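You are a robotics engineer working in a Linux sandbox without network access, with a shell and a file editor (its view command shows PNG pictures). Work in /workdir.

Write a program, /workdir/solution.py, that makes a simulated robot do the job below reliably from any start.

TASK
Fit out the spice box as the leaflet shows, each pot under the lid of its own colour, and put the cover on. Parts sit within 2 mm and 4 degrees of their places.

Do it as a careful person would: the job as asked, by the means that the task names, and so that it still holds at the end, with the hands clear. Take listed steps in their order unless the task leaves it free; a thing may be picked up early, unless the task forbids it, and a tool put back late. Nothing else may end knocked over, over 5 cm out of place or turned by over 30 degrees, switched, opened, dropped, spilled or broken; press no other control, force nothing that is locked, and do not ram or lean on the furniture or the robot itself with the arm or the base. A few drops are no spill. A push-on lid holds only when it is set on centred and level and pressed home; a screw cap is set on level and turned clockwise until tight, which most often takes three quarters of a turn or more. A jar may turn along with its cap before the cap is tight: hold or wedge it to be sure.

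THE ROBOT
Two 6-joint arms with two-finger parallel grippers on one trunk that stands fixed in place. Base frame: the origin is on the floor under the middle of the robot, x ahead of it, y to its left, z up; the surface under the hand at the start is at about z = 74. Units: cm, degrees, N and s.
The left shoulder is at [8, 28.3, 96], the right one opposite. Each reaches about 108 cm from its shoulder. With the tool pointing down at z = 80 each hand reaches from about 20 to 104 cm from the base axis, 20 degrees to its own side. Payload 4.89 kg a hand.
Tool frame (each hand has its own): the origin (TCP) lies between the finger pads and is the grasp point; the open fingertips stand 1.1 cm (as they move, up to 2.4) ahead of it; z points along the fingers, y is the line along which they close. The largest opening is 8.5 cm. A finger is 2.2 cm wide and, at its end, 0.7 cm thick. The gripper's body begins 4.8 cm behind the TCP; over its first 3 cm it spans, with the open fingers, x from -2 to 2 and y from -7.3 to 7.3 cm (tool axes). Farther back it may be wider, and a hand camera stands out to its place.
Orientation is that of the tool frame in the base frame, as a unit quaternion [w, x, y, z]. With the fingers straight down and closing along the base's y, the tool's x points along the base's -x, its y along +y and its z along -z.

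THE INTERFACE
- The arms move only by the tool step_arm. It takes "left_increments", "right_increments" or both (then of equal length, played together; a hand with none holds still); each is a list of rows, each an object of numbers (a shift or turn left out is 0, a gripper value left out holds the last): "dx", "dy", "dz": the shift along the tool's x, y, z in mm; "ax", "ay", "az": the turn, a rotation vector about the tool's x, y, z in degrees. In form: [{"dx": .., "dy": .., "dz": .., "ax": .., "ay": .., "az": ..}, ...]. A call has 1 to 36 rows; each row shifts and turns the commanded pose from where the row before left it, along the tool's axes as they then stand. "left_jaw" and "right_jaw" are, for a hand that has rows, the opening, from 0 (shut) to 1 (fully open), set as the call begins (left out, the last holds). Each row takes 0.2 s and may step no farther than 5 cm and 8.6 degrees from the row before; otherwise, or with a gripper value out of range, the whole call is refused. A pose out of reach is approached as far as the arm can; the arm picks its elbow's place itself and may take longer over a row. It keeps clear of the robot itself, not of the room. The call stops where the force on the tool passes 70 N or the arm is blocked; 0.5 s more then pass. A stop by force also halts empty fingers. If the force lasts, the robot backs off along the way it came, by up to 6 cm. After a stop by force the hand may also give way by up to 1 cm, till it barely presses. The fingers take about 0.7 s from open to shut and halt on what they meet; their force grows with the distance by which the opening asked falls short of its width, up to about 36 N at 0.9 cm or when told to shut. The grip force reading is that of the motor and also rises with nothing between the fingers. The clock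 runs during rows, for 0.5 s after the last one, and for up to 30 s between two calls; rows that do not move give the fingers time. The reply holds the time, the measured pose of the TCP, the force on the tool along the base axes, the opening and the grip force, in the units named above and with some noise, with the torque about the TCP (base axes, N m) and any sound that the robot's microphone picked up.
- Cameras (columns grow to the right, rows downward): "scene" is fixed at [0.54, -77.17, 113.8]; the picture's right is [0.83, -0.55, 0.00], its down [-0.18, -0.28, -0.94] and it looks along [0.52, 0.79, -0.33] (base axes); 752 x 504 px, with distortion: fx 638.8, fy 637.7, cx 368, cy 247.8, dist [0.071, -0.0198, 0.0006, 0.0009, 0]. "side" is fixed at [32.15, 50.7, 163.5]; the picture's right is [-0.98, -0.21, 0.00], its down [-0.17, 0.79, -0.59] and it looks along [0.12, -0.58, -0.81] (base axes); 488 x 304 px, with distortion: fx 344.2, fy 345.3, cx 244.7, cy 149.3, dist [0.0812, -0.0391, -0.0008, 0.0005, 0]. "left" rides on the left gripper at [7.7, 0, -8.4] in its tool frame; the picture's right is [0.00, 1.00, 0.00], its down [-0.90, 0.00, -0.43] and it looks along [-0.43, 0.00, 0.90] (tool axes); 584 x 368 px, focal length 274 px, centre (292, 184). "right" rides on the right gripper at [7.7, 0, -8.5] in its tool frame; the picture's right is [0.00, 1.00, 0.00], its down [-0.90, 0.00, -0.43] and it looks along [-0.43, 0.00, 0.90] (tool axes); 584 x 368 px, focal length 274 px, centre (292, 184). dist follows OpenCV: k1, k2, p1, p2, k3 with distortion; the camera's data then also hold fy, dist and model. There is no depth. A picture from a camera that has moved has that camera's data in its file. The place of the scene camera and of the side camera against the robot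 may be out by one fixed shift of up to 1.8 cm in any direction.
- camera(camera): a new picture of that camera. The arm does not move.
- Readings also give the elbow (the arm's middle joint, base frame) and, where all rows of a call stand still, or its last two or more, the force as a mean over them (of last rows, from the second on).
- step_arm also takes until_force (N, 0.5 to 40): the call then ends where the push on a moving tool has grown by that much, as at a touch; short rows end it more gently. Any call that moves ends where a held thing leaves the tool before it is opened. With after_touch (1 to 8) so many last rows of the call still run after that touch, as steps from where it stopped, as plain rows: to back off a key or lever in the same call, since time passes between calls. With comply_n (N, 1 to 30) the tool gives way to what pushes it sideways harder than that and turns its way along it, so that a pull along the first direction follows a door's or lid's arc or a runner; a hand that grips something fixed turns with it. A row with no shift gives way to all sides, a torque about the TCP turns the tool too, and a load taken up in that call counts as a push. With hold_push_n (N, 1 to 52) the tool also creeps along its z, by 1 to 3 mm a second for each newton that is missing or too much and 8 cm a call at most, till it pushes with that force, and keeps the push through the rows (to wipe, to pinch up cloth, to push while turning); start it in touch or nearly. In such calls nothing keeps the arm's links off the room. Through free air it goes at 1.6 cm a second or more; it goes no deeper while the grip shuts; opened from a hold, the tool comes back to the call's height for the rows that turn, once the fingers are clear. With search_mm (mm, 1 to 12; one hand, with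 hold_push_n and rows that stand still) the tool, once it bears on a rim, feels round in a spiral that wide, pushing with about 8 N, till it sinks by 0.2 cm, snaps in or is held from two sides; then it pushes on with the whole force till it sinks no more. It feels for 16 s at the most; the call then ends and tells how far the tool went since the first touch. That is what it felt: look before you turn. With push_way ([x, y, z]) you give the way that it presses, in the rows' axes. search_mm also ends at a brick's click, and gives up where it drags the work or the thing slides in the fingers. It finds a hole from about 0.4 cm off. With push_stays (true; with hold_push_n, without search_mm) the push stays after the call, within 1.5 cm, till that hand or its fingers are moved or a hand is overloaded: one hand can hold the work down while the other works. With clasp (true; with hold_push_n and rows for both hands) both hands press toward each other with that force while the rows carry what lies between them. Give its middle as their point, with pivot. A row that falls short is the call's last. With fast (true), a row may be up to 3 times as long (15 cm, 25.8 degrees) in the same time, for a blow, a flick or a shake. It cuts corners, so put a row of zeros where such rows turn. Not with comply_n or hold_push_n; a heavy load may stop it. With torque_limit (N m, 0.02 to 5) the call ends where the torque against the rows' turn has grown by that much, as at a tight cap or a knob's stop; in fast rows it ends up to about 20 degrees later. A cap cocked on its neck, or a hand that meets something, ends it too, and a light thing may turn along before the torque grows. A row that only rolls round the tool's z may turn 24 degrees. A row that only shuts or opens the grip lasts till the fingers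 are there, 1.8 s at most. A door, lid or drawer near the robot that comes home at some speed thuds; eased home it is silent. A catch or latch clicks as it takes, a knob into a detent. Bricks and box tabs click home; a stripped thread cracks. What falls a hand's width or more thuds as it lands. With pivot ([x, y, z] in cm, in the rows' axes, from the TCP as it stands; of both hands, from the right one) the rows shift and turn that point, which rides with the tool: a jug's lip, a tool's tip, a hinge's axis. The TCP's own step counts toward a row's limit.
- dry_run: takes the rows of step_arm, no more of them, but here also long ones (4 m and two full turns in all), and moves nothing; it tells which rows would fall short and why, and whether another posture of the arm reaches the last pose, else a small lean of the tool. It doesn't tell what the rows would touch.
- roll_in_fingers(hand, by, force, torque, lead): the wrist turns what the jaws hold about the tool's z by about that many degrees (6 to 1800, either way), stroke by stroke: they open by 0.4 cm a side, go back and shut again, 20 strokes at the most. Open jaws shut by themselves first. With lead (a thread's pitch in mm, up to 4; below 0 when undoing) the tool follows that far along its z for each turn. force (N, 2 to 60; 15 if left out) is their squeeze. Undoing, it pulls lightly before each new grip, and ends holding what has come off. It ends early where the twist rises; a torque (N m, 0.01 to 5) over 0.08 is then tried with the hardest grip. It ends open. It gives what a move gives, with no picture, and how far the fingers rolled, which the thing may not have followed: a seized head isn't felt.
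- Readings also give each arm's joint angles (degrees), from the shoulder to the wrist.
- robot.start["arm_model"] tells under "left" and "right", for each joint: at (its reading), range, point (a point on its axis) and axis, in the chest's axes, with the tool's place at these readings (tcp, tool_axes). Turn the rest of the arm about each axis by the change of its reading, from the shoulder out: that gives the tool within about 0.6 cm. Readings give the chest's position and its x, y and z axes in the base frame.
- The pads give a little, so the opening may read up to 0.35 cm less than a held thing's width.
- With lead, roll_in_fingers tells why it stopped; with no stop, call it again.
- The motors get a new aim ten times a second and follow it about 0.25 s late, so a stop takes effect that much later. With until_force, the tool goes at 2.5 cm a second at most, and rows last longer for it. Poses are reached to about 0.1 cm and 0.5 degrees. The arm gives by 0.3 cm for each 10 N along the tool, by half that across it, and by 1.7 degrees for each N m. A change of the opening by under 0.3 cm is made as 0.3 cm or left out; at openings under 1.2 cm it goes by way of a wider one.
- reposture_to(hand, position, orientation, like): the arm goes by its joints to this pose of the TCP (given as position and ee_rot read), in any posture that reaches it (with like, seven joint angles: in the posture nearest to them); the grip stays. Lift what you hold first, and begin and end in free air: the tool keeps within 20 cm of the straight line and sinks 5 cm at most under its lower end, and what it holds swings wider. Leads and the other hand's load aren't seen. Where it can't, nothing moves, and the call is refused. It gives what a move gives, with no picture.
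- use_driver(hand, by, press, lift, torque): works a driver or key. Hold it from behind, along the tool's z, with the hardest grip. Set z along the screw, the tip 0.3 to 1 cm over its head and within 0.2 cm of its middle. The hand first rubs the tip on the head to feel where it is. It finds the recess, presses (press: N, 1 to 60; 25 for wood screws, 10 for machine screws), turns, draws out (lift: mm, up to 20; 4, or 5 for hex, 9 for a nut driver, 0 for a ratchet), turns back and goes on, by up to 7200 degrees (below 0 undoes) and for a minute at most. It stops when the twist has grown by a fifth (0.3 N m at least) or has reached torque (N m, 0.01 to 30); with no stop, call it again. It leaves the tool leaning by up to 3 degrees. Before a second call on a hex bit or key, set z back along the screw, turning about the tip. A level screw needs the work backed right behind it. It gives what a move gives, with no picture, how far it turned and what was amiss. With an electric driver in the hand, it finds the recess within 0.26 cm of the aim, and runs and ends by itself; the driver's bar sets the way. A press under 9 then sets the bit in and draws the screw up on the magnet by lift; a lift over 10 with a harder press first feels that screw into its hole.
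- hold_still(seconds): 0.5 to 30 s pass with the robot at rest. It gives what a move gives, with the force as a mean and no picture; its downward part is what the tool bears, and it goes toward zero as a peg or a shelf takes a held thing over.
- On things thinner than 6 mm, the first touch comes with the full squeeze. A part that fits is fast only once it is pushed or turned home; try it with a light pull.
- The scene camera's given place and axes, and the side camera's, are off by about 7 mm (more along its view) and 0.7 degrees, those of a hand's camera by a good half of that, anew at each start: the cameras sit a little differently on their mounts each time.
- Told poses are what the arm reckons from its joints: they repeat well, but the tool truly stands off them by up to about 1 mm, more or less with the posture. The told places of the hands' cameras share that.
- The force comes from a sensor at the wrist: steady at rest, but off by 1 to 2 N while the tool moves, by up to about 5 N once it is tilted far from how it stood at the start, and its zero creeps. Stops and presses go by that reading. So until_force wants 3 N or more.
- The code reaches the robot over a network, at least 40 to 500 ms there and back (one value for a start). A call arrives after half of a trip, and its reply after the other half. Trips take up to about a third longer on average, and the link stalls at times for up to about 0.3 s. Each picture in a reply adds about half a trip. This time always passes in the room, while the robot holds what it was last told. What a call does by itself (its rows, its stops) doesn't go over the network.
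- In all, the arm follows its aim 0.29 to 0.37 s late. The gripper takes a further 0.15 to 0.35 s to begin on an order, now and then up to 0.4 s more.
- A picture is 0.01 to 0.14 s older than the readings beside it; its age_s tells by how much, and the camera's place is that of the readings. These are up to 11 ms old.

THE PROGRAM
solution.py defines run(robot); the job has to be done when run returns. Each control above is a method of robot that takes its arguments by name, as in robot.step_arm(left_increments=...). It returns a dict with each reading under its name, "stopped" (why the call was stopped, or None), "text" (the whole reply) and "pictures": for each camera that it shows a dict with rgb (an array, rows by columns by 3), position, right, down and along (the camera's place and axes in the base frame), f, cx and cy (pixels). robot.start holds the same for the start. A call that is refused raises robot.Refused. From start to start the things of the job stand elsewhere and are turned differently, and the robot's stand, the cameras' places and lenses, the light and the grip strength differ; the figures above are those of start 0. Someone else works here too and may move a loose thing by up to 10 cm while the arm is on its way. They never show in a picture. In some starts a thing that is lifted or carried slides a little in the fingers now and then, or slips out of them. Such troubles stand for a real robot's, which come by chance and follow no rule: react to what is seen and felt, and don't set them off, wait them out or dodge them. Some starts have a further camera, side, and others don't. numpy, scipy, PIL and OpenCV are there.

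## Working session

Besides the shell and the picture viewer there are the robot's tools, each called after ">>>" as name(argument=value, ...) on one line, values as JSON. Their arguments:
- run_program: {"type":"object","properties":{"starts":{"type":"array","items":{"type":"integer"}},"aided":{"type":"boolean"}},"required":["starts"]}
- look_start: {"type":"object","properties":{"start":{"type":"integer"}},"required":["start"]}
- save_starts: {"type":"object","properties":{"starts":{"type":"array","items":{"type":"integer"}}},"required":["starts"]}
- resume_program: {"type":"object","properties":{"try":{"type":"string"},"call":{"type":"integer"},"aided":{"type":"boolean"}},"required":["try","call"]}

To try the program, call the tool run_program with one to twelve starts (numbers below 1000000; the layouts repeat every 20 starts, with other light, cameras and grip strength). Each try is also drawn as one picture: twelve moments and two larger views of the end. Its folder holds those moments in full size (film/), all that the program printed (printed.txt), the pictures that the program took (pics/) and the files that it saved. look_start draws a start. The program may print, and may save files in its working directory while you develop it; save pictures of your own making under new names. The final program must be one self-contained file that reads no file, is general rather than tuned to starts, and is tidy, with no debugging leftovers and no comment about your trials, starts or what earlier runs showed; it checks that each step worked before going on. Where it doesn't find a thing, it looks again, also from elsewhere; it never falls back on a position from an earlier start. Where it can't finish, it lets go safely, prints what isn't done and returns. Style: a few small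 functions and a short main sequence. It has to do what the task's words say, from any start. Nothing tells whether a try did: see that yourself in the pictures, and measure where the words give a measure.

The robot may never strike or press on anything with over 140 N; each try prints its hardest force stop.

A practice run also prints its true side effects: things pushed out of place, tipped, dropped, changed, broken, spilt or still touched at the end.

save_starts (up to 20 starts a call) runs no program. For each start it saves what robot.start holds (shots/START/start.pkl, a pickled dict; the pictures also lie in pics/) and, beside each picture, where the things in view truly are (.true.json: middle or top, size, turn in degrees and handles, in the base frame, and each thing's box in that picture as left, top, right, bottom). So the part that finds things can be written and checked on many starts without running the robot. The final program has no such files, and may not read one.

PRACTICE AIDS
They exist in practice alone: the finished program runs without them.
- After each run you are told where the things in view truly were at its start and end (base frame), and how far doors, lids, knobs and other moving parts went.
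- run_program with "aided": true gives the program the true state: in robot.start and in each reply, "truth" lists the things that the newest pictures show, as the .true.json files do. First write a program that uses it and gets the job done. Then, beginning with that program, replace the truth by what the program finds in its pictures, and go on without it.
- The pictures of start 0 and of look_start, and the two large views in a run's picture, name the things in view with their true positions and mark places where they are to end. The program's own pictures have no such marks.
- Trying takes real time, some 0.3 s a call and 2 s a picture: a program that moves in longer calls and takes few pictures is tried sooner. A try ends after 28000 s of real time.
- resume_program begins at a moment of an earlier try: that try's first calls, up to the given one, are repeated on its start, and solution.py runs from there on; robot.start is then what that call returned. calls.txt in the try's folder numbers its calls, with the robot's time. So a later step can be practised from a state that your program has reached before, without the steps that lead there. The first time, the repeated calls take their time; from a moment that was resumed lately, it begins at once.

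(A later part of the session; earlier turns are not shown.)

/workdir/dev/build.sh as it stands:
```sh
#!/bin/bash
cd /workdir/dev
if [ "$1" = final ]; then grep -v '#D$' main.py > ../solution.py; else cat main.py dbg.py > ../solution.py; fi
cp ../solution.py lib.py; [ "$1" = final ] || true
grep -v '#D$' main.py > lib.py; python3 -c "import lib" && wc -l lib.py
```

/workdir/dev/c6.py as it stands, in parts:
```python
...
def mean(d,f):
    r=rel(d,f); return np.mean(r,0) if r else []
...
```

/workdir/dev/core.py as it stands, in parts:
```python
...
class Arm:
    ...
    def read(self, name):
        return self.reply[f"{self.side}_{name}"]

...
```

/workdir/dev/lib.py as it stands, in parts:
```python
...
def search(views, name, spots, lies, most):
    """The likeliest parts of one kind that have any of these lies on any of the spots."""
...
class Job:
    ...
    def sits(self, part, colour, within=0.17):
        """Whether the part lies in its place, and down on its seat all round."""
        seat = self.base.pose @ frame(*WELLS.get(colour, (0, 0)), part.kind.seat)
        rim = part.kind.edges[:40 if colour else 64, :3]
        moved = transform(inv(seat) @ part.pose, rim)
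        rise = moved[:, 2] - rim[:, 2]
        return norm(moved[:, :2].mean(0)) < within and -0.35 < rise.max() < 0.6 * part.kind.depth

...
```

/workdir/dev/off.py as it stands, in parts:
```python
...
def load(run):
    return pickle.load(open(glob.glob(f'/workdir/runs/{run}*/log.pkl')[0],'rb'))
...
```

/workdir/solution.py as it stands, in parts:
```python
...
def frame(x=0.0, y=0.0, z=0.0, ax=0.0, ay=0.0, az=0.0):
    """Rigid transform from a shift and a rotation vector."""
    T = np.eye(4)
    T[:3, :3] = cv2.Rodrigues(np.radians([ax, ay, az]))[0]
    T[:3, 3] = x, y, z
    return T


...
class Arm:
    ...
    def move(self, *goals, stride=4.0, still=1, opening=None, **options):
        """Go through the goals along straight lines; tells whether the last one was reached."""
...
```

```bash
cd /workdir; ls shots | head -30; ls shots/9 2>/dev/null; python3 - <<'E'
import json,glob
for s in (9,10):
    f=sorted(glob.glob(f'shots/{s}/**/*.true.json',recursive=True))
    print(f)
    d=json.load(open(f[0]))
    print(json.dumps(d)[:3000])
E
```

```text
0
1
10
11
12
13
14
15
16
17
18
19
2
3
4
5
6
7
8
9
pics
start.pkl
['shots/9/pics/000_left.true.json', 'shots/9/pics/000_right.true.json', 'shots/9/pics/000_scene.true.json', 'shots/9/pics/000_side.true.json']
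{"time_s": 0.0, "things": [{"name": "well plate", "centre": [65.2, 28.5, 76.5], "size": [11.9, 11.9, 3.3], "yaw": -167.0, "tilt": 0, "foot_top_z": [74.9, 78.2], "box": [183, 50, 274, 142]}, {"name": "red spice pot", "centre": [65.6, -18.4, 77.0], "size": [4.4, 4.4, 4.2], "yaw": 81.0, "tilt": 0, "foot_top_z": [74.9, 79.1]}, {"name": "red pot lid", "centre": [54.1, 26.6, 76.0], "size": [4.4, 4.4, 2.2], "yaw": 107.0, "tilt": 0, "foot_top_z": [74.9, 77.1], "box": [190, 0, 224, 32]}, {"name": "green spice pot", "centre": [53.7, 6.5, 77.0], "size": [4.4, 4.4, 4.2], "yaw": 110.0, "tilt": 0, "foot_top_z": [74.9, 79.1], "box": [13, 0, 76, 29]}, {"name": "green pot lid", "centre": [36.7, -41.2, 76.0], "size": [4.4, 4.4, 2.2], "yaw": 134.0, "tilt": 0, "foot_top_z": [74.9, 77.1]}, {"name": "blue spice pot", "centre": [39.6, -13.4, 77.0], "size": [4.4, 4.4, 4.2], "yaw": -102.0, "tilt": 0, "foot_top_z": [74.9, 79.1]}, {"name": "blue pot lid", "centre": [42.1, -0.8, 76.0], "size": [4.4, 4.4, 2.2], "yaw": -39.0, "tilt": 0, "foot_top_z": [74.9, 77.1]}, {"name": "white spice pot", "centre": [63.4, 6.4, 77.0], "size": [4.4, 4.4, 4.2], "yaw": 25.0, "tilt": 0, "foot_top_z": [74.9, 79.1], "box": [43, 70, 96, 106]}, {"name": "white pot lid", "centre": [37.1, 9.0, 76.0], "size": [4.4, 4.4, 2.2], "yaw": -163.0, "tilt": 0, "foot_top_z": [74.9, 77.1]}, {"name": "spice box cover", "centre": [55.0, -36.9, 78.4], "size": [13.2, 13.2, 7.0], "yaw": 19.0, "tilt": 0, "foot_top_z": [74.9, 81.9]}, {"name": "spice box leaflet", "centre": [84.6, -16.0, 87.3], "size": [42.0, 19.3, 26.5], "yaw": -105.0, "tilt": 0, "foot_top_z": [74.0, 100.5], "box": [0, 161, 119, 344]}, {"name": "spice box base", "centre": [53.5, -5.0, 76.4], "size": [13.2, 13.2, 3.0], "yaw": -90.0, "tilt": 0, "foot_top_z": [74.9, 77.9], "box":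 [0, 0, 35, 62]}, {"name": "blue felt board", "centre": [51.5, -5.0, 74.4], "size": [74.0, 32.0, 0.9], "yaw": -90.0, "tilt": 0, "foot_top_z": [74.0, 74.9], "box": [0, 0, 254, 114]}, {"name": "green trinket case", "centre": [62.0, 61.0, 74.8], "size": [4.0, 7.2, 1.7], "yaw": -96.0, "tilt": 0, "foot_top_z": [74.0, 75.7], "box": [425, 49, 472, 104]}, {"name": "brass paperweight", "centre": [52.0, 57.5, 74.8], "size": [4.4, 4.4, 1.7], "yaw": 100.0, "tilt": 0, "foot_top_z": [74.0, 75.7], "box": [420, 0, 454, 16]}]}
['shots/10/pics/000_left.true.json', 'shots/10/pics/000_right.true.json', 'shots/10/pics/000_scene.true.json', 'shots/10/pics/000_side.true.json']
{"time_s": 0.0, "things": [{"name": "well plate", "centre": [53.8, 31.3, 76.5], "size": [11.9, 11.9, 3.3], "yaw": -14.0, "tilt": 0, "foot_top_z": [74.9, 78.2], "box": [188, 123, 287, 217]}, {"name": "red spice pot", "centre": [39.7, 20.6, 77.0], "size": [4.4, 4.4, 4.2], "yaw": 152.0, "tilt": 0, "foot_top_z": [74.9, 79.1], "box": [83, 32, 149, 82]}, {"name": "red pot lid", "centre": [60.9, 7.9, 76.0], "size": [4.4, 4.4, 2.2], "yaw": 91.0, "tilt": 0, "foot_top_z": [74.9, 77.1], "box": [59, 207, 92, 234]}, {"name": "green spice pot", "centre": [32.5, 4.8, 77.0], "size": [4.4, 4.4, 4.2], "yaw": 139.0, "tilt": 0, "foot_top_z": [74.9, 79.1]}, {"name": "green pot lid", "centre": [59.9, -8.7, 76.0], "size": [4.4, 4.4, 2.2], "yaw": 141.0, "tilt": 0, "foot_top_z": [74.9, 77.1]}, {"name": "blue spice pot", "centre": [51.2, 19.8, 77.0], "size": [4.4, 4.4, 4.2], "yaw": 176.0, "tilt": 0, "foot_top_z": [74.9, 79.1], "box": [109, 138, 163, 184]}, {"name": "blue pot lid", "centre": [31.1, -2.4, 76.0], "size": [4.4, 4.4, 2.2], "yaw": 156.0, "tilt": 0, "foot_top_z": [74.9, 77.1]}, {"name": "white spice pot", "centre": [39.0, -29.3, 77.0],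 "size": [4.4, 4.4, 4.2], "yaw": 56.0, "tilt": 0, "foot_top_z": [74.9, 79.1]}, {"name": "white pot lid", "centre": [37.4, 33.6, 76.0], "size": [4.4, 4.4, 2.2], "yaw": 96.0, "tilt": 0, "foot_top_z": [74.9, 77.1], "box": [222, 9, 265, 56]}, {"name": "spice box cover", "centre": [54.9, -30.9, 78.4], "size": [13.2, 13.2, 7.0], "yaw": -55.0, "tilt": 0, "foot_top_z": [74.9, 81.9]}, {"name": "spice box base", "centre": [48.5, 0.0, 76.4], "size": [13.2, 13.2, 3.0], "yaw": -90.0, "tilt": 0, "foot_top_z": [74.9, 77.9], "box": [0, 83, 48, 189]}, {"name": "blue felt board", "centre": [46.5, 0.0, 74.4], "size": [74.0, 32.0, 0.9], "yaw": -90.0, "tilt": 0, "foot_top_z": [74.0, 74.9], "box": [0, 0, 280, 227]}, {"name": "brass paperweight", "centre": [47.0, 62.5, 74.8], "size": [4.4, 4.4, 1.7], "yaw": 100.0, "tilt": 0, "foot_top_z": [74.0, 75.7], "box": [463, 104, 506, 141]}, {"name": "red pill case", "centre": [38.0, 62.5, 74.9], "size": [4.8, 4.8, 1.8], "yaw": 90.0, "tilt": 0, "foot_top_z": [74.0, 75.8], "box": [483, 14, 541, 65]}, {"name": "spice box leaflet", "centre": [81.2, 12.5, 87.3], "size": [42.0, 19.3, 26.5], "yaw": -75.0, "tilt": 0, "foot_top_z": [74.0, 100.5], "box": [0, 246, 273, 368]}, {"name": "green trinket case", "centre": [57.0, 66.0, 74.8], "size": [4.0, 7.2, 1.7], "yaw": -96.0, "tilt": 0, "foot_top_z": [74.0, 75.7], "box": [462, 168, 517, 221]}]}
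```

```bash
cd /workdir; cat > dev/bias.py <<'E'
import glob,re,sys,json,numpy as np
truth={}
for s in range(20):
    for f in glob.glob(f'shots/{s}/pics/*.true.json'):
        for t in json.load(open(f))['things']:
            if t['name']=='spice box base': truth[s]=np.array(t['centre'][:2])
cal=[];sits={}
for pat in sys.argv[1:]:
  for f in sorted(glob.glob('runs/%s/notes.txt'%pat)):
    s=int(re.search(r'start(\d+)',f).group(1))%20
    L=open(f).read().splitlines()
    c=[np.array(re.search(r'\[(.*?)\]',l).group(1).split(),float) for l in L if 'calibrated' in l]
    if len(c)==2: cal.append(np.r_[c[0][:2]-truth[s],c[1][:2]-truth[s]])
    step=last=side=None
    for l in L:
        m=re.search(r'STEP (\w+) (\w+)',l)
        if m:
            if m.groups()!=step: last=None
            step=m.groups(); continue
        if '  down' in l:
            last=np.array(re.search(r'\[(.*?)\]',l).group(1).split(),float); side='left' if 'left' in l else 'right'
        if ' sits' in l and last is not None:
            xy=np.array(re.search(r'\[(.*?)\]',l).group(1).split(),float)
            sits.setdefault((step[0],side),[]).append(xy); sits.setdefault((step[0],'c '+step[1]),[]).append(xy); last=None
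cal=np.array(cal); print(len(cal),'cal-truth (right x,y; left x,y) mean',cal.mean(0).round(3),'sd',cal.std(0).round(3))
for k in sorted(sits):
    a=np.array(sits[k]); print(k,len(a),a.mean(0).round(3),a.std(0).round(3),np.percentile(np.hypot(*a.T),[50,90,100]).round(2))
E
ls runs/*/notes.txt | cut -c6-8 | sort | uniq -c; python3 dev/bias.py '02[0-9]*' '01[6-9]*'
```

```text
      1 007
      4 008
      3 010
      2 011
      1 012
      2 013
     12 014
      4 015
      4 016
     10 020
     10 022
     10 023
      3 024
      4 026
      4 027
      3 028
     10 029
58 cal-truth (right x,y; left x,y) mean [0.017 0.026 0.022 0.014] sd [0.093 0.099 0.086 0.09 ]
('cover', 'c None') 51 [0.012 0.011] [0.034 0.027] [0.04 0.06 0.09]
('cover', 'left') 2 [0.03  0.005] [0.    0.015] [0.03 0.04 0.04]
('cover', 'right') 49 [0.011 0.011] [0.034 0.028] [0.04 0.06 0.09]
('lid', 'c blue') 52 [0.012 0.041] [0.051 0.048] [0.08 0.12 0.16]
('lid', 'c green') 54 [0.018 0.029] [0.057 0.056] [0.07 0.14 0.21]
('lid', 'c red') 54 [ 0.007 -0.002] [0.048 0.053] [0.05 0.11 0.18]
('lid', 'c white') 51 [0.014 0.004] [0.048 0.049] [0.07 0.11 0.14]
('lid', 'left') 112 [0.012 0.002] [0.049 0.052] [0.06 0.11 0.18]
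('lid', 'right') 99 [0.014 0.036] [0.054 0.053] [0.07 0.13 0.21]
('plate', 'c None') 54 [ 0.004 -0.008] [0.038 0.032] [0.04 0.08 0.12]
('plate', 'left') 51 [ 0.001 -0.009] [0.037 0.032] [0.04 0.08 0.12]
('plate', 'right') 3 [0.057 0.003] [0.005 0.025] [0.07 0.07 0.07]
('pot', 'c blue') 55 [0.035 0.038] [0.046 0.053] [0.07 0.12 0.17]
('pot', 'c green') 54 [ 0.019 -0.001] [0.046 0.056] [0.06 0.11 0.17]
('pot', 'c red') 54 [0.015 0.031] [0.05  0.055] [0.07 0.13 0.16]
('pot', 'c white') 55 [ 0.028 -0.011] [0.06  0.065] [0.08 0.14 0.19]
('pot', 'left') 115 [0.023 0.01 ] [0.048 0.059] [0.07 0.12 0.17]
('pot', 'right') 103 [0.025 0.019] [0.055 0.062] [0.07 0.14 0.19]
```

```bash
cd /workdir; dev/build.sh final; grep -n -E "note\(|#D|fmt\(|pickle|open\(|truth|start[0-9]" solution.py; python3 -m pyflakes solution.py 2>/dev/null; cp solution.py dev/final_v9.py; md5sum solution.py
```

```text
849 lib.py
933a9981fe47e0e25b1eab5c1d31b1b5  solution.py
```

>>> run_program(starts=[92,93,94,95,96,97,98,99,100,101])

```text
start 92: the program ran to its end; ended at 626 s after 316 calls; force stops 0; side effects: none; picture: runs/030_start92/film.png
truly, at the start (base frame, cm): well plate middle [71.5, 40.1, 76.5], turned -102.0 degrees; red spice pot middle [48.4, -15.3, 77.0], turned -180.0 degrees; red pot lid middle [57.4, 39.5, 76.0], turned -48.0 degrees; green spice pot middle [43.5, 37.3, 77.0], turned -173.0 degrees; green pot lid middle [55.5, -16.5, 76.0], turned -14.0 degrees; blue spice pot middle [41.4, 6.5, 77.0], turned 1.0 degrees; blue pot lid middle [69.8, -0.6, 76.0], turned -38.0 degrees; white spice pot middle [42.6, 14.4, 77.0], turned 58.0 degrees; white pot lid middle [41.4, 22.4, 76.0], turned -75.0 degrees; spice box cover middle [69.2,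 -23.2, 78.2], turned 14.0 degrees; spice box base middle [58.5, 10.0, 76.4], turned -90.0 degrees; blue felt board middle [56.5, 10.0, 74.4], turned -90.0 degrees; spice box leaflet middle [90.4, 9.4, 87.3], turned -97.0 degrees; brass paperweight middle [57.0, 72.5, 74.8], turned 100.0 degrees; red pill case middle [48.0, 72.5, 74.9], turned 90.0 degrees
truly, at the end (base frame, cm): well plate middle [58.5, 10.0, 78.2], turned -91.0 degrees; red spice pot middle [61.7, 13.0, 77.4], turned -135.0 degrees; red pot lid middle [61.7, 13.1, 80.0], turned -50.0 degrees; green spice pot middle [61.5, 6.9, 77.4], turned 142.0 degrees; green pot lid middle [61.5, 6.9, 80.0], turned -14.0 degrees; blue spice pot middle [55.4, 6.9, 77.4], turned 46.0 degrees; blue pot lid middle [55.4, 6.9, 80.0], turned -38.0 degrees; white spice pot middle [55.4, 13.2, 77.4], turned 13.0 degrees; white pot lid middle [55.4, 13.2, 80.0], turned -76.0 degrees; spice box cover middle [58.5, 10.0, 80.7], turned 0.0 degrees; red pill case middle [48.0, 72.5, 74.9], turned 90.0 degrees; brass paperweight middle [57.0, 72.5, 74.8], turned 100.0 degrees; brown mailer right inner wall middle [53.0, 80.3, 74.1], turned to 0.0 degrees (shut 90.0, open 0.0); green trinket case middle [67.0, 76.0, 74.8], turned -96.0 degrees; brown mailer right wall top middle [53.0, 83.5, 74.1], turned to 0.0 degrees (shut 90.0, open 0.0)
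truly, parts that move: brown mailer right inner wall turns from 90 (shut) to 0 (open) degrees: 0 at the start, 0 to 0 on the way, 0 at the end; brown mailer right wall top turns from 90 (shut) to 0 (open) degrees: 0 at the start, 0 to 0 on the way, 0 at the end
The spice box is fitted out and covered.

start 93: the program ran to its end; ended at 622 s after 304 calls; force stops 0; side effects: none; picture: runs/030_start93/film.png
truly, at the start (base frame, cm): well plate middle [82.5, 37.5, 76.5], turned -118.0 degrees; red spice pot middle [61.5, 16.8, 77.0], turned -65.0 degrees; red pot lid middle [60.9, 24.1, 76.0], turned 145.0 degrees; green spice pot middle [74.2, 21.7, 77.0], turned 80.0 degrees; green pot lid middle [65.8, -37.6, 75.8], turned 111.0 degrees; blue spice pot middle [59.5, 7.6, 76.7], turned 49.0 degrees; blue pot lid middle [67.0, -1.4, 76.0], turned -154.0 degrees; white spice pot middle [60.7, -29.0, 77.0], turned 132.0 degrees; white pot lid middle [67.0, 39.0, 75.2], turned -145.0 degrees; spice box cover middle [82.7, -30.8, 78.4], turned 104.0 degrees; blue felt board middle [76.5, 0.0, 74.4], turned -90.0 degrees; spice box base middle [78.5, 0.0, 76.4], turned -90.0 degrees
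truly, at the end (base frame, cm): well plate middle [78.5, 0.0, 78.2], turned -90.0 degrees; red spice pot middle [81.6, 3.1, 77.4], turned -20.0 degrees; red pot lid middle [81.6, 3.1, 80.0], turned 144.0 degrees; green spice pot middle [81.6, -3.0, 77.4], turned 35.0 degrees; green pot lid middle [81.6, -2.9, 80.0], turned 107.0 degrees; blue spice pot middle [75.4, -3.1, 77.4], turned 91.0 degrees; blue pot lid middle [75.4, -3.1, 80.0], turned -154.0 degrees; white spice pot middle [75.3, 3.1, 77.4], turned 86.0 degrees; white pot lid middle [75.3, 3.1, 80.0], turned -145.0 degrees; spice box cover middle [78.5, 0.0, 80.7], turned 90.0 degrees; red pill case middle [68.0, 62.5, 74.9], turned 90.0 degrees; brown mailer right front ear middle [64.6, 77.5, 74.1], turned to -0.0 degrees (shut 90.0, open 0.0); brass paperweight middle [77.0, 62.5, 74.8], turned 100.0 degrees
truly, parts that move: brown mailer right front ear turns from 90 (shut) to 0 (open) degrees: -0 at the start, -0 to -0 on the way, -0 at the end; brown mailer right inner wall turns from 90 (shut) to 0 (open) degrees: 0 at the start, 0 to 0 on the way, 0 at the end; brown mailer right wall top turns from 90 (shut) to 0 (open) degrees: 0 at the start, 0 to 0 on the way, 0 at the end; brown mailer right outer wall turns from 90 (shut) to 0 (open) degrees: -0 at the start, -0 to -0 on the way, -0 at the end
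The spice box is fitted out and covered.

start 94: the program ran to its end; ended at 589 s after 303 calls; force stops 0; side effects: none; picture: runs/030_start94/film.png
truly, at the start (base frame, cm): well plate middle [70.7, 35.8, 76.5], turned 69.0 degrees; red spice pot middle [40.7, 11.3, 77.0], turned 65.0 degrees; red pot lid middle [51.8, 43.6, 75.6], turned 149.0 degrees; green spice pot middle [42.0, 27.6, 77.0], turned -21.0 degrees; green pot lid middle [46.1, -32.6, 75.8], turned 49.0 degrees; blue spice pot middle [52.6, 28.6, 77.0], turned 133.0 degrees; blue pot lid middle [44.3, -2.0, 76.0], turned -48.0 degrees; white spice pot middle [67.2, -18.1, 77.0], turned 60.0 degrees; white pot lid middle [66.6, 22.3, 76.0], turned -166.0 degrees; spice box cover middle [60.4, -31.5, 78.4], turned -6.0 degrees; spice box base middle [58.5, 5.0, 76.4], turned -90.0 degrees; blue felt board middle [56.5, 5.0, 74.4], turned -90.0 degrees; brass paperweight middle [57.0, 67.5, 74.8], turned 100.0 degrees; red pill case middle [48.0, 67.5, 74.9], turned 90.0 degrees; green trinket case middle [67.0, 71.0, 74.8], turned -96.0 degrees; spice box leaflet middle [87.7, 2.5, 87.3], turned -83.0 degrees
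truly, at the end (base frame, cm): well plate middle [58.5, 5.0, 78.2], turned 90.0 degrees; red spice pot middle [61.6, 8.1, 77.4], turned 110.0 degrees; red pot lid middle [61.7, 8.1, 80.0], turned -123.0 degrees; green spice pot middle [61.6, 1.8, 77.4], turned -66.0 degrees; green pot lid middle [61.7, 1.9, 80.0], turned 126.0 degrees; blue spice pot middle [55.4, 2.0, 77.4], turned 178.0 degrees; blue pot lid middle [55.4, 1.9, 80.0], turned -48.0 degrees; white spice pot middle [55.4, 8.2, 77.4], turned 15.0 degrees; white pot lid middle [55.4, 8.2, 80.0], turned -167.0 degrees; spice box cover middle [58.5, 5.0, 80.7], turned 0.0 degrees; red pill case middle [48.0, 67.5, 74.9], turned 90.0 degrees; brass paperweight middle [57.0, 67.5, 74.8], turned 100.0 degrees; brown mailer right inner wall middle [53.0, 75.3, 74.1], turned to 0.0 degrees (shut 90.0, open 0.0); brown mailer right wall top middle [53.0, 78.5, 74.1], turned to 0.0 degrees (shut 90.0, open 0.0); green trinket case middle [67.0, 71.0, 74.8], turned -96.0 degrees; brown mailer right front ear middle [44.6, 82.5, 74.1], turned to -0.0 degrees (shut 90.0, open 0.0)
truly, parts that move: brown mailer right inner wall turns from 90 (shut) to 0 (open) degrees: 0 at the start, 0 to 0 on the way, 0 at the end; brown mailer right wall top turns from 90 (shut) to 0 (open) degrees: 0 at the start, 0 to 0 on the way, 0 at the end; brown mailer right front ear turns from 90 (shut) to 0 (open) degrees: -0 at the start, -0 to -0 on the way, -0 at the end; brown mailer right outer wall turns from 90 (shut) to 0 (open) degrees: -0 at the start, -0 to -0 on the way, -0 at the end
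The spice box is fitted out and covered.

start 95: the program ran to its end; ended at 646 s after 314 calls; force stops 0; side effects: none; picture: runs/030_start95/film.png
truly, at the start (base frame, cm): well plate middle [75.6, 30.6, 76.5], turned 77.0 degrees; red spice pot middle [50.7, -10.8, 77.0], turned -83.0 degrees; red pot lid middle [57.8, 38.6, 75.6], turned -58.0 degrees; green spice pot middle [56.0, 6.3, 77.0], turned 166.0 degrees; green pot lid middle [79.3, -9.4, 76.0], turned -4.0 degrees; blue spice pot middle [51.8, -0.7, 77.0], turned 14.0 degrees; blue pot lid middle [50.9, -34.1, 76.0], turned -87.0 degrees; white spice pot middle [67.9, -19.4, 77.0], turned 67.0 degrees; white pot lid middle [78.6, 15.3, 76.0], turned -56.0 degrees; spice box cover middle [69.8, -35.9, 78.4], turned -85.0 degrees; spice box base middle [68.5, 0.0, 76.4], turned -90.0 degrees; blue felt board middle [66.5, 0.0, 74.4], turned -90.0 degrees; spice box leaflet middle [97.7, 5.4, 87.3], turned -93.0 degrees
truly, at the end (base frame, cm): well plate middle [68.5, 0.0, 78.2], turned 90.0 degrees; red spice pot middle [71.5, 3.1, 77.4], turned -39.0 degrees; red pot lid middle [71.5, 3.1, 80.0], turned 15.0 degrees; green spice pot middle [71.6, -3.1, 77.4], turned 121.0 degrees; green pot lid middle [71.6, -3.1, 80.0], turned -5.0 degrees; blue spice pot middle [65.4, -3.1, 77.4], turned 59.0 degrees; blue pot lid middle [65.4, -3.1, 80.0], turned -87.0 degrees; white spice pot middle [65.5, 3.1, 77.4], turned 21.0 degrees; white pot lid middle [65.5, 3.1, 80.0], turned -57.0 degrees; spice box cover middle [68.5, 0.0, 80.7], turned -90.0 degrees; red pill case middle [58.0, 62.5, 74.9], turned 90.0 degrees; brass paperweight middle [67.0, 62.5, 74.8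], turned 100.0 degrees; brown mailer right inner wall middle [63.0, 70.3, 74.1], turned to 0.0 degrees (shut 90.0, open 0.0); brown mailer right wall top middle [63.0, 73.5, 74.1], turned to 0.0 degrees (shut 90.0, open 0.0); brown mailer right outer wall middle [63.0, 76.7, 74.1], turned to -0.0 degrees (shut 90.0, open 0.0)
truly, parts that move: brown mailer right inner wall turns from 90 (shut) to 0 (open) degrees: 0 at the start, 0 to 0 on the way, 0 at the end; brown mailer right front ear turns from 90 (shut) to 0 (open) degrees: -0 at the start, -0 to -0 on the way, -0 at the end; brown mailer right wall top turns from 90 (shut) to 0 (open) degrees: 0 at the start, 0 to 0 on the way, 0 at the end; brown mailer right outer wall turns from 90 (shut) to 0 (open) degrees: -0 at the start, -0 to -0 on the way, -0 at the end
The spice box is fitted out and covered.

start 96: the program ran to its end; ended at 616 s after 319 calls; force stops 0; side effects: none; picture: runs/030_start96/film.png
truly, at the start (base frame, cm): well plate middle [66.7, 26.7, 76.5], turned 35.0 degrees; red spice pot middle [50.1, -27.7, 77.0], turned -75.0 degrees; red pot lid middle [67.6, 7.2, 76.0], turned -135.0 degrees; green spice pot middle [39.5, -5.2, 76.8], turned 136.0 degrees; green pot lid middle [42.2, -14.8, 76.0], turned -161.0 degrees; blue spice pot middle [44.3, 33.0, 76.7], turned -8.0 degrees; blue pot lid middle [64.7, -20.9, 76.0], turned 133.0 degrees; white spice pot middle [58.9, 8.9, 77.0], turned 118.0 degrees; white pot lid middle [52.0, 20.5, 76.0], turned -95.0 degrees; spice box cover middle [59.4, -41.4, 78.4], turned -17.0 degrees; spice box base middle [58.5, -5.0, 76.4], turned -90.0 degrees; blue felt board middle [56.5, -5.0, 74.4],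 turned -90.0 degrees; brass paperweight middle [57.0, 57.5, 74.8], turned 100.0 degrees; green trinket case middle [67.0, 61.0, 74.8], turned -96.0 degrees; red pill case middle [48.0, 57.5, 74.9], turned 90.0 degrees
truly, at the end (base frame, cm): well plate middle [58.5, -5.0, 78.2], turned 0.0 degrees; red spice pot middle [61.6, -1.9, 77.4], turned -30.0 degrees; red pot lid middle [61.6, -1.9, 80.0], turned -138.0 degrees; green spice pot middle [61.6, -8.1, 77.4], turned 95.0 degrees; green pot lid middle [61.6, -8.0, 80.0], turned -162.0 degrees; blue spice pot middle [55.4, -8.0, 77.4], turned 32.0 degrees; blue pot lid middle [55.4, -8.0, 80.0], turned 132.0 degrees; white spice pot middle [55.5, -1.9, 77.4], turned 72.0 degrees; white pot lid middle [55.5, -1.9, 80.0], turned -96.0 degrees; spice box cover middle [58.5, -5.0, 80.7], turned 0.0 degrees; red pill case middle [48.0, 57.5, 74.9], turned 90.0 degrees; brass paperweight middle [57.0, 57.5, 74.8], turned 100.0 degrees; brown mailer right inner wall middle [53.0, 65.3, 74.1], turned to 0.0 degrees (shut 90.0, open 0.0); brown mailer right wall top middle [53.0, 68.5, 74.1], turned to 0.0 degrees (shut 90.0, open 0.0); brown mailer right front ear middle [44.6, 72.5, 74.1], turned to -0.0 degrees (shut 90.0, open 0.0); brown mailer right outer wall middle [53.0, 71.7, 74.1], turned to -0.0 degrees (shut 90.0, open 0.0)
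truly, parts that move: brown mailer right inner wall turns from 90 (shut) to 0 (open) degrees: 0 at the start, 0 to 0 on the way, 0 at the end; brown mailer right wall top turns from 90 (shut) to 0 (open) degrees: 0 at the start, 0 to 0 on the way, 0 at the end; brown mailer right front ear turns from 90 (shut) to 0 (open) degrees: -0 at the start, -0 to -0 on the way, -0 at the end; brown mailer right outer wall turns from 90 (shut) to 0 (open) degrees: -0 at the start, -0 to -0 on the way, -0 at the end
The spice box is fitted out and covered.

start 97: the program ran to its end; ended at 760 s after 376 calls; force stops 0; side effects: none; picture: runs/030_start97/film.png
truly, at the start (base frame, cm): well plate middle [75.1, 28.9, 76.5], turned 103.0 degrees; red spice pot middle [57.5, -7.9, 77.0], turned 174.0 degrees; red pot lid middle [60.4, -15.0, 76.0], turned -37.0 degrees; green spice pot middle [61.3, 15.2, 77.0], turned 105.0 degrees; green pot lid middle [83.5, -20.7, 76.0], turned -74.0 degrees; blue spice pot middle [61.9, 0.8, 77.0], turned -107.0 degrees; blue pot lid middle [64.4, -37.0, 76.0], turned 156.0 degrees; white spice pot middle [69.2, 9.8, 77.0], turned -119.0 degrees; white pot lid middle [56.5, 32.9, 75.7], turned 164.0 degrees; spice box cover middle [79.9, -34.6, 78.4], turned -171.0 degrees; blue felt board middle [71.5, -5.0, 74.4], turned -90.0 degrees; spice box base middle [73.5, -5.0, 76.4], turned -90.0 degrees
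truly, at the end (base frame, cm): well plate middle [73.5, -5.0, 78.2], turned 90.0 degrees; red spice pot middle [76.6, -1.9, 77.4], turned -142.0 degrees; red pot lid middle [76.6, -1.9, 80.0], turned -37.0 degrees; green spice pot middle [76.6, -8.1, 77.4], turned 64.0 degrees; green pot lid middle [76.6, -8.1, 80.0], turned -74.0 degrees; blue spice pot middle [70.4, -8.2, 77.4], turned -62.0 degrees; blue pot lid middle [70.4, -8.2, 80.0], turned 167.0 degrees; white spice pot middle [70.4, -1.9, 77.4], turned -163.0 degrees; white pot lid middle [70.3, -1.9, 80.0], turned -106.0 degrees; spice box cover middle [73.5, -5.0, 80.7], turned -180.0 degrees; red pill case middle [63.0, 57.5, 74.9], turned 90.0 degrees; brown mailer right front ear middle [59.6, 72.5, 74.1], turned to -0.0 degrees (shut 90.0, open 0.0); brown mailer right inner wall middle [68.0, 65.3, 74.1], turned to 0.0 degrees (shut 90.0, open 0.0); brass paperweight middle [72.0, 57.5, 74.8], turned 100.0 degrees; brown mailer right outer wall middle [68.0, 71.7, 74.1], turned to -0.0 degrees (shut 90.0, open 0.0)
truly, parts that move: brown mailer right front ear turns from 90 (shut) to 0 (open) degrees: -0 at the start, -0 to -0 on the way, -0 at the end; brown mailer right inner wall turns from 90 (shut) to 0 (open) degrees: 0 at the start, 0 to 0 on the way, 0 at the end; brown mailer right wall top turns from 90 (shut) to 0 (open) degrees: 0 at the start, 0 to 0 on the way, 0 at the end; brown mailer right outer wall turns from 90 (shut) to 0 (open) degrees: -0 at the start, -0 to -0 on the way, -0 at the end
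the fingers missed the lid; looking again
the right hand was held up: stopped in row 7 (right hand): the held thing left the tool; the commanded pose is now the measured one; looking again
The spice box is fitted out and covered.

start 98: the program ran to its end; ended at 649 s after 338 calls; force stops 0; side effects: none; picture: runs/030_start98/film.png
truly, at the start (base frame, cm): well plate middle [63.6, 39.3, 76.5], turned -101.0 degrees; red spice pot middle [43.7, -13.4, 77.0], turned -95.0 degrees; red pot lid middle [42.1, 12.5, 76.0], turned -107.0 degrees; green spice pot middle [36.3, 25.8, 77.0], turned -144.0 degrees; green pot lid middle [44.7, -21.7, 76.0], turned 126.0 degrees; blue spice pot middle [58.0, 20.8, 77.0], turned 17.0 degrees; blue pot lid middle [35.8, -27.9, 75.7], turned 109.0 degrees; white spice pot middle [44.7, 26.7, 77.0], turned 14.0 degrees; white pot lid middle [51.4, 43.9, 76.0], turned 76.0 degrees; spice box cover middle [59.2, -20.1, 78.4], turned 112.0 degrees; spice box base middle [53.5, 10.0, 76.4], turned -90.0 degrees; blue felt board middle [51.5, 10.0, 74.4], turned -90.0 degrees; spice box leaflet middle [86.9, 0.1, 87.3], turned -110.0 degrees
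truly, at the end (base frame, cm): well plate middle [53.5, 10.0, 78.2], turned -90.0 degrees; red spice pot middle [56.6, 13.1, 77.4], turned -50.0 degrees; red pot lid middle [56.5, 13.0, 80.0], turned -108.0 degrees; green spice pot middle [56.6, 6.9, 77.4], turned 172.0 degrees; green pot lid middle [56.6, 6.9, 80.0], turned 125.0 degrees; blue spice pot middle [50.3, 7.0, 77.4], turned 32.0 degrees; blue pot lid middle [50.3, 6.9, 80.0], turned 107.0 degrees; white spice pot middle [50.4, 13.1, 77.4], turned -31.0 degrees; white pot lid middle [50.4, 13.1, 80.0], turned 75.0 degrees; spice box cover middle [53.5, 10.1, 80.7], turned 90.0 degrees; red pill case middle [43.0, 72.5, 74.9], turned 90.0 degrees; brass paperweight middle [52.0, 72.5, 74.8], turned 100.0 degrees; brown mailer right inner wall middle [48.0, 80.3, 74.1], turned to 0.0 degrees (shut 90.0, open 0.0); green trinket case middle [62.0, 76.0, 74.8], turned -96.0 degrees
truly, parts that move: brown mailer right inner wall turns from 90 (shut) to 0 (open) degrees: 0 at the start, 0 to 0 on the way, 0 at the end
the cover is not where it was; looking again
The spice box is fitted out and covered.

start 99: the program ran to its end; ended at 627 s after 296 calls; force stops 0; side effects: none; picture: runs/030_start99/film.png
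truly, at the start (base frame, cm): well plate middle [62.2, 20.8, 76.5], turned 150.0 degrees; red spice pot middle [42.8, -23.7, 77.0], turned -87.0 degrees; red pot lid middle [45.6, 18.2, 76.0], turned -142.0 degrees; green spice pot middle [64.0, 7.3, 77.0], turned 90.0 degrees; green pot lid middle [39.0, -31.1, 76.0], turned 133.0 degrees; blue spice pot middle [56.6, 33.7, 76.6], turned 166.0 degrees; blue pot lid middle [67.1, -18.3, 76.0], turned -76.0 degrees; white spice pot middle [37.9, 10.4, 77.0], turned 165.0 degrees; white pot lid middle [54.5, 7.3, 76.0], turned 154.0 degrees; spice box cover middle [61.5, -37.9, 78.4], turned 78.0 degrees; spice box leaflet middle [84.5, -17.8, 87.3], turned -84.0 degrees; spice box base middle [53.5, -5.0, 76.4], turned -90.0 degrees; blue felt board middle [51.5, -5.0, 74.4], turned -90.0 degrees
truly, at the end (base frame, cm): well plate middle [53.5, -5.0, 78.2], turned 180.0 degrees; red spice pot middle [56.6, -1.9, 77.4], turned -43.0 degrees; red pot lid middle [56.6, -1.9, 80.0], turned -142.0 degrees; green spice pot middle [56.6, -8.1, 77.4], turned 45.0 degrees; green pot lid middle [56.6, -8.0, 80.0], turned 133.0 degrees; blue spice pot middle [50.4, -8.0, 77.4], turned -148.0 degrees; blue pot lid middle [50.4, -8.0, 80.0], turned -77.0 degrees; white spice pot middle [50.4, -1.9, 77.4], turned 120.0 degrees; white pot lid middle [50.4, -1.9, 80.0], turned 154.0 degrees; spice box cover middle [53.5, -5.0, 80.7], turned 90.0 degrees; red pill case middle [43.0, 57.5, 74.9], turned 90.0 degrees; brass paperweight middle [52.0, 57.5, 74.8], turned 100.0 degrees; brown mailer right inner wall middle [48.0, 65.3, 74.1], turned to 0.0 degrees (shut 90.0, open 0.0); brown mailer right wall top middle [48.0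, 68.5, 74.1], turned to 0.0 degrees (shut 90.0, open 0.0); green trinket case middle [62.0, 61.0, 74.8], turned -96.0 degrees; brown mailer right outer wall middle [48.0, 71.7, 74.1], turned to -0.0 degrees (shut 90.0, open 0.0)
truly, parts that move: brown mailer right inner wall turns from 90 (shut) to 0 (open) degrees: 0 at the start, 0 to 0 on the way, 0 at the end; brown mailer right wall top turns from 90 (shut) to 0 (open) degrees: 0 at the start, 0 to 0 on the way, 0 at the end; brown mailer right outer wall turns from 90 (shut) to 0 (open) degrees: -0 at the start, -0 to -0 on the way, -0 at the end; brown mailer right back ear turns from 90 (shut) to 0 (open) degrees: 0 at the start, 0 to 0 on the way, 0 at the end
The spice box is fitted out and covered.

start 100: the program ran to its end; ended at 892 s after 384 calls; force stops 0; side effects: none; picture: runs/030_start100/film.png
truly, at the start (base frame, cm): well plate middle [47.9, 28.1, 76.5], turned 160.0 degrees; red spice pot middle [32.2, -12.1, 77.0], turned 114.0 degrees; red pot lid middle [58.3, 12.3, 76.0], turned 66.0 degrees; green spice pot middle [49.8, 15.8, 77.0], turned 125.0 degrees; green pot lid middle [35.3, -37.8, 75.7], turned -21.0 degrees; blue spice pot middle [35.4, 24.2, 77.0], turned -95.0 degrees; blue pot lid middle [34.1, 4.9, 76.0], turned 162.0 degrees; white spice pot middle [43.7, -33.2, 77.0], turned 135.0 degrees; white pot lid middle [37.6, 14.3, 76.0], turned -46.0 degrees; spice box cover middle [57.2, -26.3, 78.4], turned -63.0 degrees; spice box base middle [48.5, 0.0, 76.4], turned -90.0 degrees; blue felt board middle [46.5, 0.0, 74.4], turned -90.0 degrees; spice box leaflet middle [82.9, -6.0, 87.3], turned -96.0 degrees
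truly, at the end (base frame, cm): well plate middle [48.5, 0.0, 78.2], turned 180.0 degrees; red spice pot middle [51.6, 3.1, 77.4], turned 160.0 degrees; red pot lid middle [51.6, 3.2, 80.0], turned 65.0 degrees; green spice pot middle [51.7, -3.2, 77.4], turned 79.0 degrees; green pot lid middle [51.7, -3.2, 80.0], turned 56.0 degrees; blue spice pot middle [45.4, -3.0, 77.4], turned -50.0 degrees; blue pot lid middle [45.4, -3.0, 80.0], turned 162.0 degrees; white spice pot middle [45.5, 3.1, 77.4], turned 143.0 degrees; white pot lid middle [45.5, 3.2, 80.0], turned -54.0 degrees; spice box cover middle [48.5, 0.0, 80.7], turned -90.0 degrees; brass paperweight middle [47.0, 62.5, 74.8], turned 100.0 degrees; red pill case middle [38.0, 62.5, 74.9], turned 90.0 degrees; green trinket case middle [57.0, 66.0, 74.8], turned -96.0 degrees; brown mailer right inner wall middle [43.0, 70.3, 74.1], turned to 0.0 degrees (shut 90.0, open 0.0); brown mailer right outer wall middle [43.0, 76.7, 74.1], turned to -0.0 degrees (shut 90.0, open 0.0); brown mailer right back ear middle [51.4, 77.5, 74.1], turned to 0.0 degrees (shut 90.0, open 0.0)
truly, parts that move: brown mailer right inner wall turns from 90 (shut) to 0 (open) degrees: 0 at the start, 0 to 0 on the way, 0 at the end; brown mailer right outer wall turns from 90 (shut) to 0 (open) degrees: -0 at the start, -0 to -0 on the way, -0 at the end; brown mailer right back ear turns from 90 (shut) to 0 (open) degrees: 0 at the start, 0 to 0 on the way, 0 at the end
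the right hand was held up: stopped in row 6 (right hand): the held thing left the tool; the commanded pose is now the measured one; looking again
The spice box is fitted out and covered.

start 101: the program ran to its end; ended at 657 s after 326 calls; force stops 0; side effects: none; picture: runs/030_start101/film.png
truly, at the start (base frame, cm): well plate middle [68.6, 31.3, 76.5], turned 142.0 degrees; red spice pot middle [79.8, -14.2, 77.0], turned 127.0 degrees; red pot lid middle [81.5, 28.5, 76.0], turned -174.0 degrees; green spice pot middle [60.9, 16.1, 77.0], turned 80.0 degrees; green pot lid middle [63.3, -25.2, 76.0], turned -90.0 degrees; blue spice pot middle [50.9, 16.1, 77.0], turned -61.0 degrees; blue pot lid middle [57.1, -37.6, 75.8], turned 11.0 degrees; white spice pot middle [56.2, -14.0, 77.0], turned 64.0 degrees; white pot lid middle [55.1, 33.1, 76.0], turned -133.0 degrees; spice box cover middle [77.1, -30.3, 78.4], turned 28.0 degrees; spice box base middle [68.5, 0.0, 76.4], turned -90.0 degrees; blue felt board middle [66.5, 0.0, 74.4], turned -90.0 degrees
truly, at the end (base frame, cm): well plate middle [68.5, 0.0, 78.2], turned 180.0 degrees; red spice pot middle [71.6, 3.0, 77.4], turned 171.0 degrees; red pot lid middle [71.6, 3.0, 80.0], turned -174.0 degrees; green spice pot middle [71.7, -3.1, 77.4], turned 35.0 degrees; green pot lid middle [71.7, -3.1, 80.0], turned -90.0 degrees; blue spice pot middle [65.5, -3.1, 77.4], turned -17.0 degrees; blue pot lid middle [65.5, -3.1, 80.0], turned -62.0 degrees; white spice pot middle [65.4, 3.1, 77.4], turned 20.0 degrees; white pot lid middle [65.4, 3.0, 80.0], turned -133.0 degrees; spice box cover middle [68.5, 0.0, 80.7], turned 0.0 degrees; red pill case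 middle [58.0, 62.5, 74.9], turned 90.0 degrees; brown mailer right inner wall middle [63.0, 70.3, 74.1], turned to 0.0 degrees (shut 90.0, open 0.0)
truly, parts that move: brown mailer right inner wall turns from 90 (shut) to 0 (open) degrees: 0 at the start, 0 to 0 on the way, 0 at the end; brown mailer right wall top turns from 90 (shut) to 0 (open) degrees: 0 at the start, 0 to 0 on the way, 0 at the end; brown mailer right outer wall turns from 90 (shut) to 0 (open) degrees: -0 at the start, -0 to -0 on the way, -0 at the end
The spice box is fitted out and covered.
```

```bash
cd /workdir; cp solution.py dev/final_v9.py; wc -l runs/030_start92/calls.txt; tail -75 runs/030_start92/calls.txt | cut -c1-200
```

```text
316 runs/030_start92/calls.txt
242 484.6 s step_arm
243 484.7 s camera
244 487.8 s step_arm
245 490.4 s step_arm
246 492.5 s step_arm
247 494.5 s step_arm
248 494.6 s camera
249 496.8 s step_arm
250 498.8 s step_arm
251 499.8 s step_arm
252 500.9 s step_arm
253 501.9 s step_arm
254 502.8 s step_arm
255 506.2 s step_arm
256 508.2 s step_arm
257 509.8 s step_arm
258 512.4 s step_arm
259 512.5 s camera
260 516.6 s step_arm
261 516.7 s camera
262 521.5 s step_arm
263 524.5 s step_arm
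264 524.6 s camera
265 529.1 s step_arm
266 529.2 s camera
267 529.6 s dry_run
268 532.6 s step_arm
269 532.7 s camera
270 535.8 s step_arm
271 538.5 s step_arm
272 540.7 s step_arm
273 543.3 s step_arm
274 543.4 s camera
275 545.6 s step_arm
276 547.5 s step_arm
277 548.5 s step_arm
278 549.5 s step_arm
279 550.5 s step_arm
280 551.4 s step_arm
281 554.7 s step_arm
282 556.9 s step_arm
283 558.4 s step_arm
284 561.0 s step_arm
285 561.1 s camera
286 565.2 s step_arm
287 565.4 s camera
288 569.5 s step_arm
289 569.7 s camera
290 573.9 s step_arm
291 574.0 s camera
292 578.3 s step_arm
293 581.7 s step_arm
294 581.8 s camera
295 586.3 s step_arm
296 586.4 s camera
297 586.8 s dry_run
298 589.6 s step_arm
299 589.7 s camera
300 592.8 s step_arm
301 595.2 s step_arm
302 597.4 s step_arm
303 600.8 s step_arm
304 602.4 s hold_still
305 602.7 s camera
306 604.7 s step_arm
307 606.7 s step_arm
308 607.7 s step_arm
309 611.2 s step_arm
310 613.4 s step_arm
311 614.8 s step_arm
312 616.9 s step_arm
313 617.1 s camera
314 621.1 s step_arm
315 621.2 s camera
316 626.0 s step_arm
```

View /workdir/runs/030_start93/film.png

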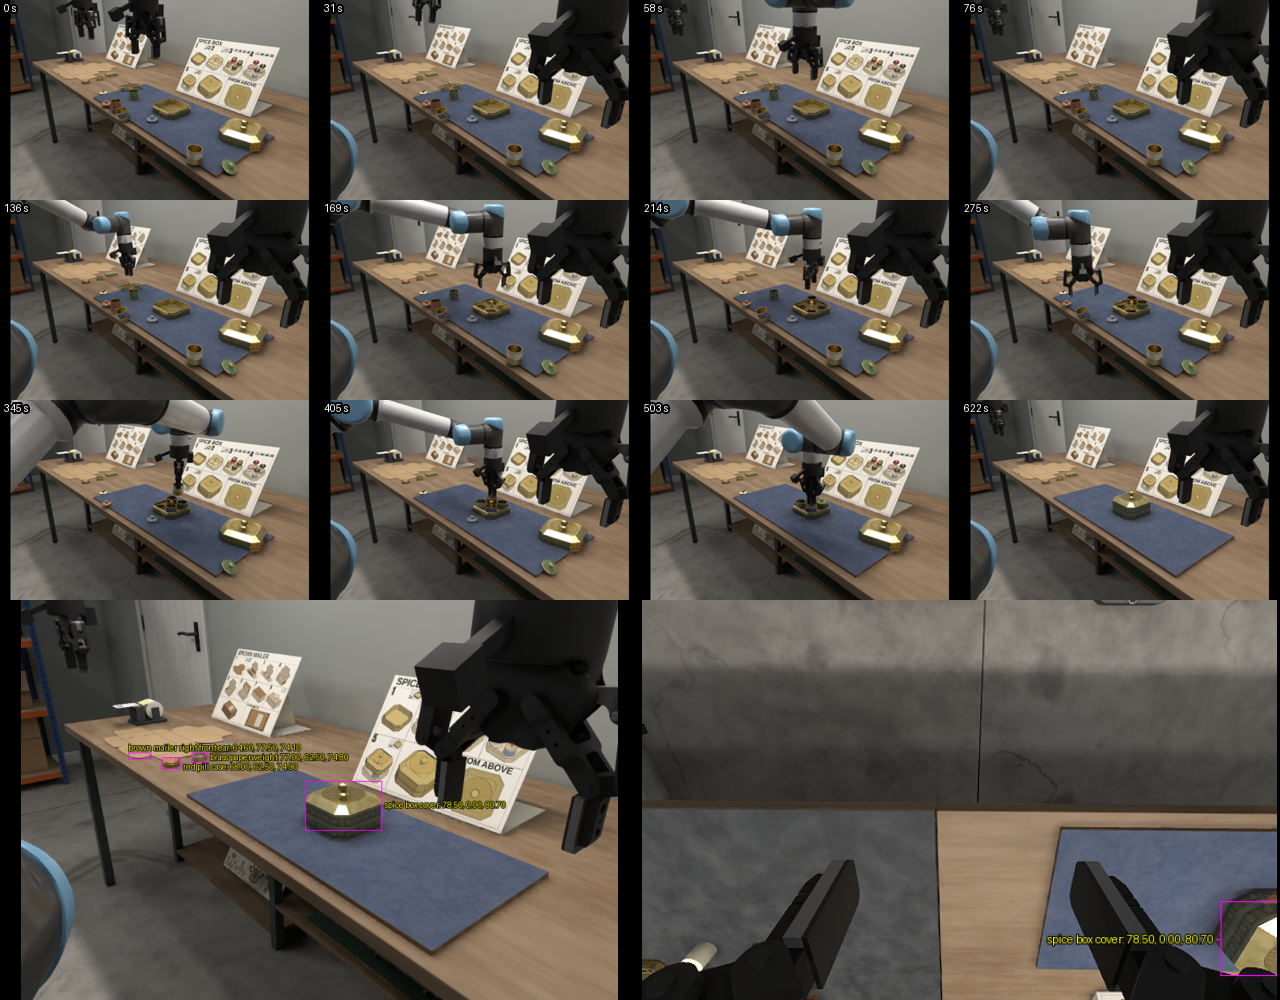

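```bash
cd /workdir; cat > dev/play.txt <<'E'


def run(robot):
    side = min(("left", "right"), key=lambda s: robot.start[f"{s}_width"])
    arm = Arm(robot, side)
    def row():
        t = {}
        for cam in ("scene",):
            r = robot.camera(camera=cam)
            tr = r["truth"]
            things = tr["things"] if isinstance(tr, dict) and "things" in tr else tr
            if isinstance(things, dict): things = [x for v in things.values() for x in (v["things"] if isinstance(v, dict) else v)]
            for x in things: t[x["name"]] = np.array(x["centre"][:2] + [x["tilt"], x["yaw"]])
        return [t.get(n, np.full(4, np.nan)) for n in ("spice box base", "well plate", "white spice pot", "white pot lid")]
    print(side, arm.width, row())
    arm.move(frame(z=0.1) @ arm.aim)
    for d in ((0, 1), (0, -1), (1, 0), (-1, 0)):
        arm.move(frame(*np.multiply(d, 0.6)) @ arm.aim, stride=0.05)
        rows = []
        for i in range(12):
            arm.move(frame(*np.multiply(d, 0.063)) @ arm.aim, stride=0.05)
            rows.append(row())
        a = np.array(rows)
        print(d, "base went", (a[-1, 0] - a[0, 0]).round(2), "plate, pot, lid against base:",
              [np.nanmean(a[:, k, :2] - a[:, 0, :2] - o, 0).round(3).tolist() for k, o in ((1, (0, 0)), (2, (-3.1, 3.1)), (3, (-3.1, 3.1)))],
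              "tilts", a[:, :, 2].max(0), arm.reply[f"{side}_wrist_force"])
E
cat dev/final_v9.py dev/play.txt > solution.py
```

```text
(no output)
```

>>> resume_program(try="030_start92", call=281, aided=true)

```text
start 92: the program ran to its end; ended at 646 s after 102 calls; force stops 0; side effects: spice lid white is still touched; picture: runs/031_start92/film.png
truly, at the start (base frame, cm): well plate middle [71.5, 40.1, 76.5], turned -102.0 degrees; red spice pot middle [48.4, -15.3, 77.0], turned -180.0 degrees; red pot lid middle [57.4, 39.5, 76.0], turned -48.0 degrees; green spice pot middle [43.5, 37.3, 77.0], turned -173.0 degrees; green pot lid middle [55.5, -16.5, 76.0], turned -14.0 degrees; blue spice pot middle [41.4, 6.5, 77.0], turned 1.0 degrees; blue pot lid middle [69.8, -0.6, 76.0], turned -38.0 degrees; white spice pot middle [42.6, 14.4, 77.0], turned 58.0 degrees; white pot lid middle [41.4, 22.4, 76.0], turned -75.0 degrees; spice box cover middle [69.2, -23.2, 78.2], turned 14.0 degrees; spice box base middle [58.5, 10.0, 76.4], turned -90.0 degrees; blue felt board middle [56.5, 10.0, 74.4], turned -90.0 degrees; spice box leaflet middle [90.4, 9.4, 87.3], turned -97.0 degrees; brass paperweight middle [57.0, 72.5, 74.8], turned 100.0 degrees; red pill case middle [48.0, 72.5, 74.9], turned 90.0 degrees
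truly, at the end (base frame, cm): well plate middle [58.7, 10.2, 78.2], turned -92.0 degrees; red spice pot middle [62.0, 13.2, 77.4], turned -137.0 degrees; red pot lid middle [61.9, 13.2, 80.0], turned -51.0 degrees; green spice pot middle [61.7, 7.0, 77.4], turned 140.0 degrees; green pot lid middle [61.6, 7.0, 80.0], turned -16.0 degrees; blue spice pot middle [55.5, 7.3, 77.4], turned 44.0 degrees; blue pot lid middle [55.5, 7.3, 80.0], turned -40.0 degrees; white spice pot middle [55.6, 13.3, 77.5], turned 7.0 degrees; white pot lid middle [55.5, 13.3, 80.2], turned -80.0 degrees; spice box cover middle [69.2, -23.2, 78.2], turned 14.0 degrees; spice box base middle [58.7, 10.3, 76.4], turned -92.0 degrees; blue felt board middle [56.5, 10.0, 74.4], turned -90.0 degrees; spice box leaflet middle [90.4, 9.4, 87.3], turned -97.0 degrees
truly, parts that move: brown mailer right inner wall turns from 90 (shut) to 0 (open) degrees: 0 at the start, 0 to 0 on the way, 0 at the end; brown mailer right wall top turns from 90 (shut) to 0 (open) degrees: 0 at the start, 0 to 0 on the way, 0 at the end
left 1.4 [array([ 58.5,  10. ,   0. , -90. ]), array([ 58.5,  10. ,   0. , -91. ]), array([55.4, 13.2,  0. , 13. ]), array([ 55.4,  13.2,   0. , -76. ])]
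(0, 1) base went [ 0.   0.5  0.  -1. ] plate, pot, lid against base: [[0.0, 0.033], [0.1, 0.3], [0.1, 0.517]] tilts [0. 0. 5. 2.] [-1.2, -6.6, 4.5]
(0, -1) base went [ 0.  -0.1  0.   0. ] plate, pot, lid against base: [[0.0, -0.05], [0.1, -0.017], [0.075, -0.1]] tilts [0. 0. 3. 1.] [-1.2, 4.6, 2.3]
(1, 0) base went [ 0.2 -0.2  0.   0. ] plate, pot, lid against base: [[0.042, -0.033], [0.308, -0.033], [0.733, -0.225]] tilts [ 0.  0. 11. 10.] [-4.7, 2.5, 6.3]
(-1, 0) base went [-0.1  0.   0.   0. ] plate, pot, lid against base: [[-0.008, -0.083], [0.075, -0.092], [0.15, -0.175]] tilts [0. 0. 6. 8.] [4.1, 1.1, 3.2]
```

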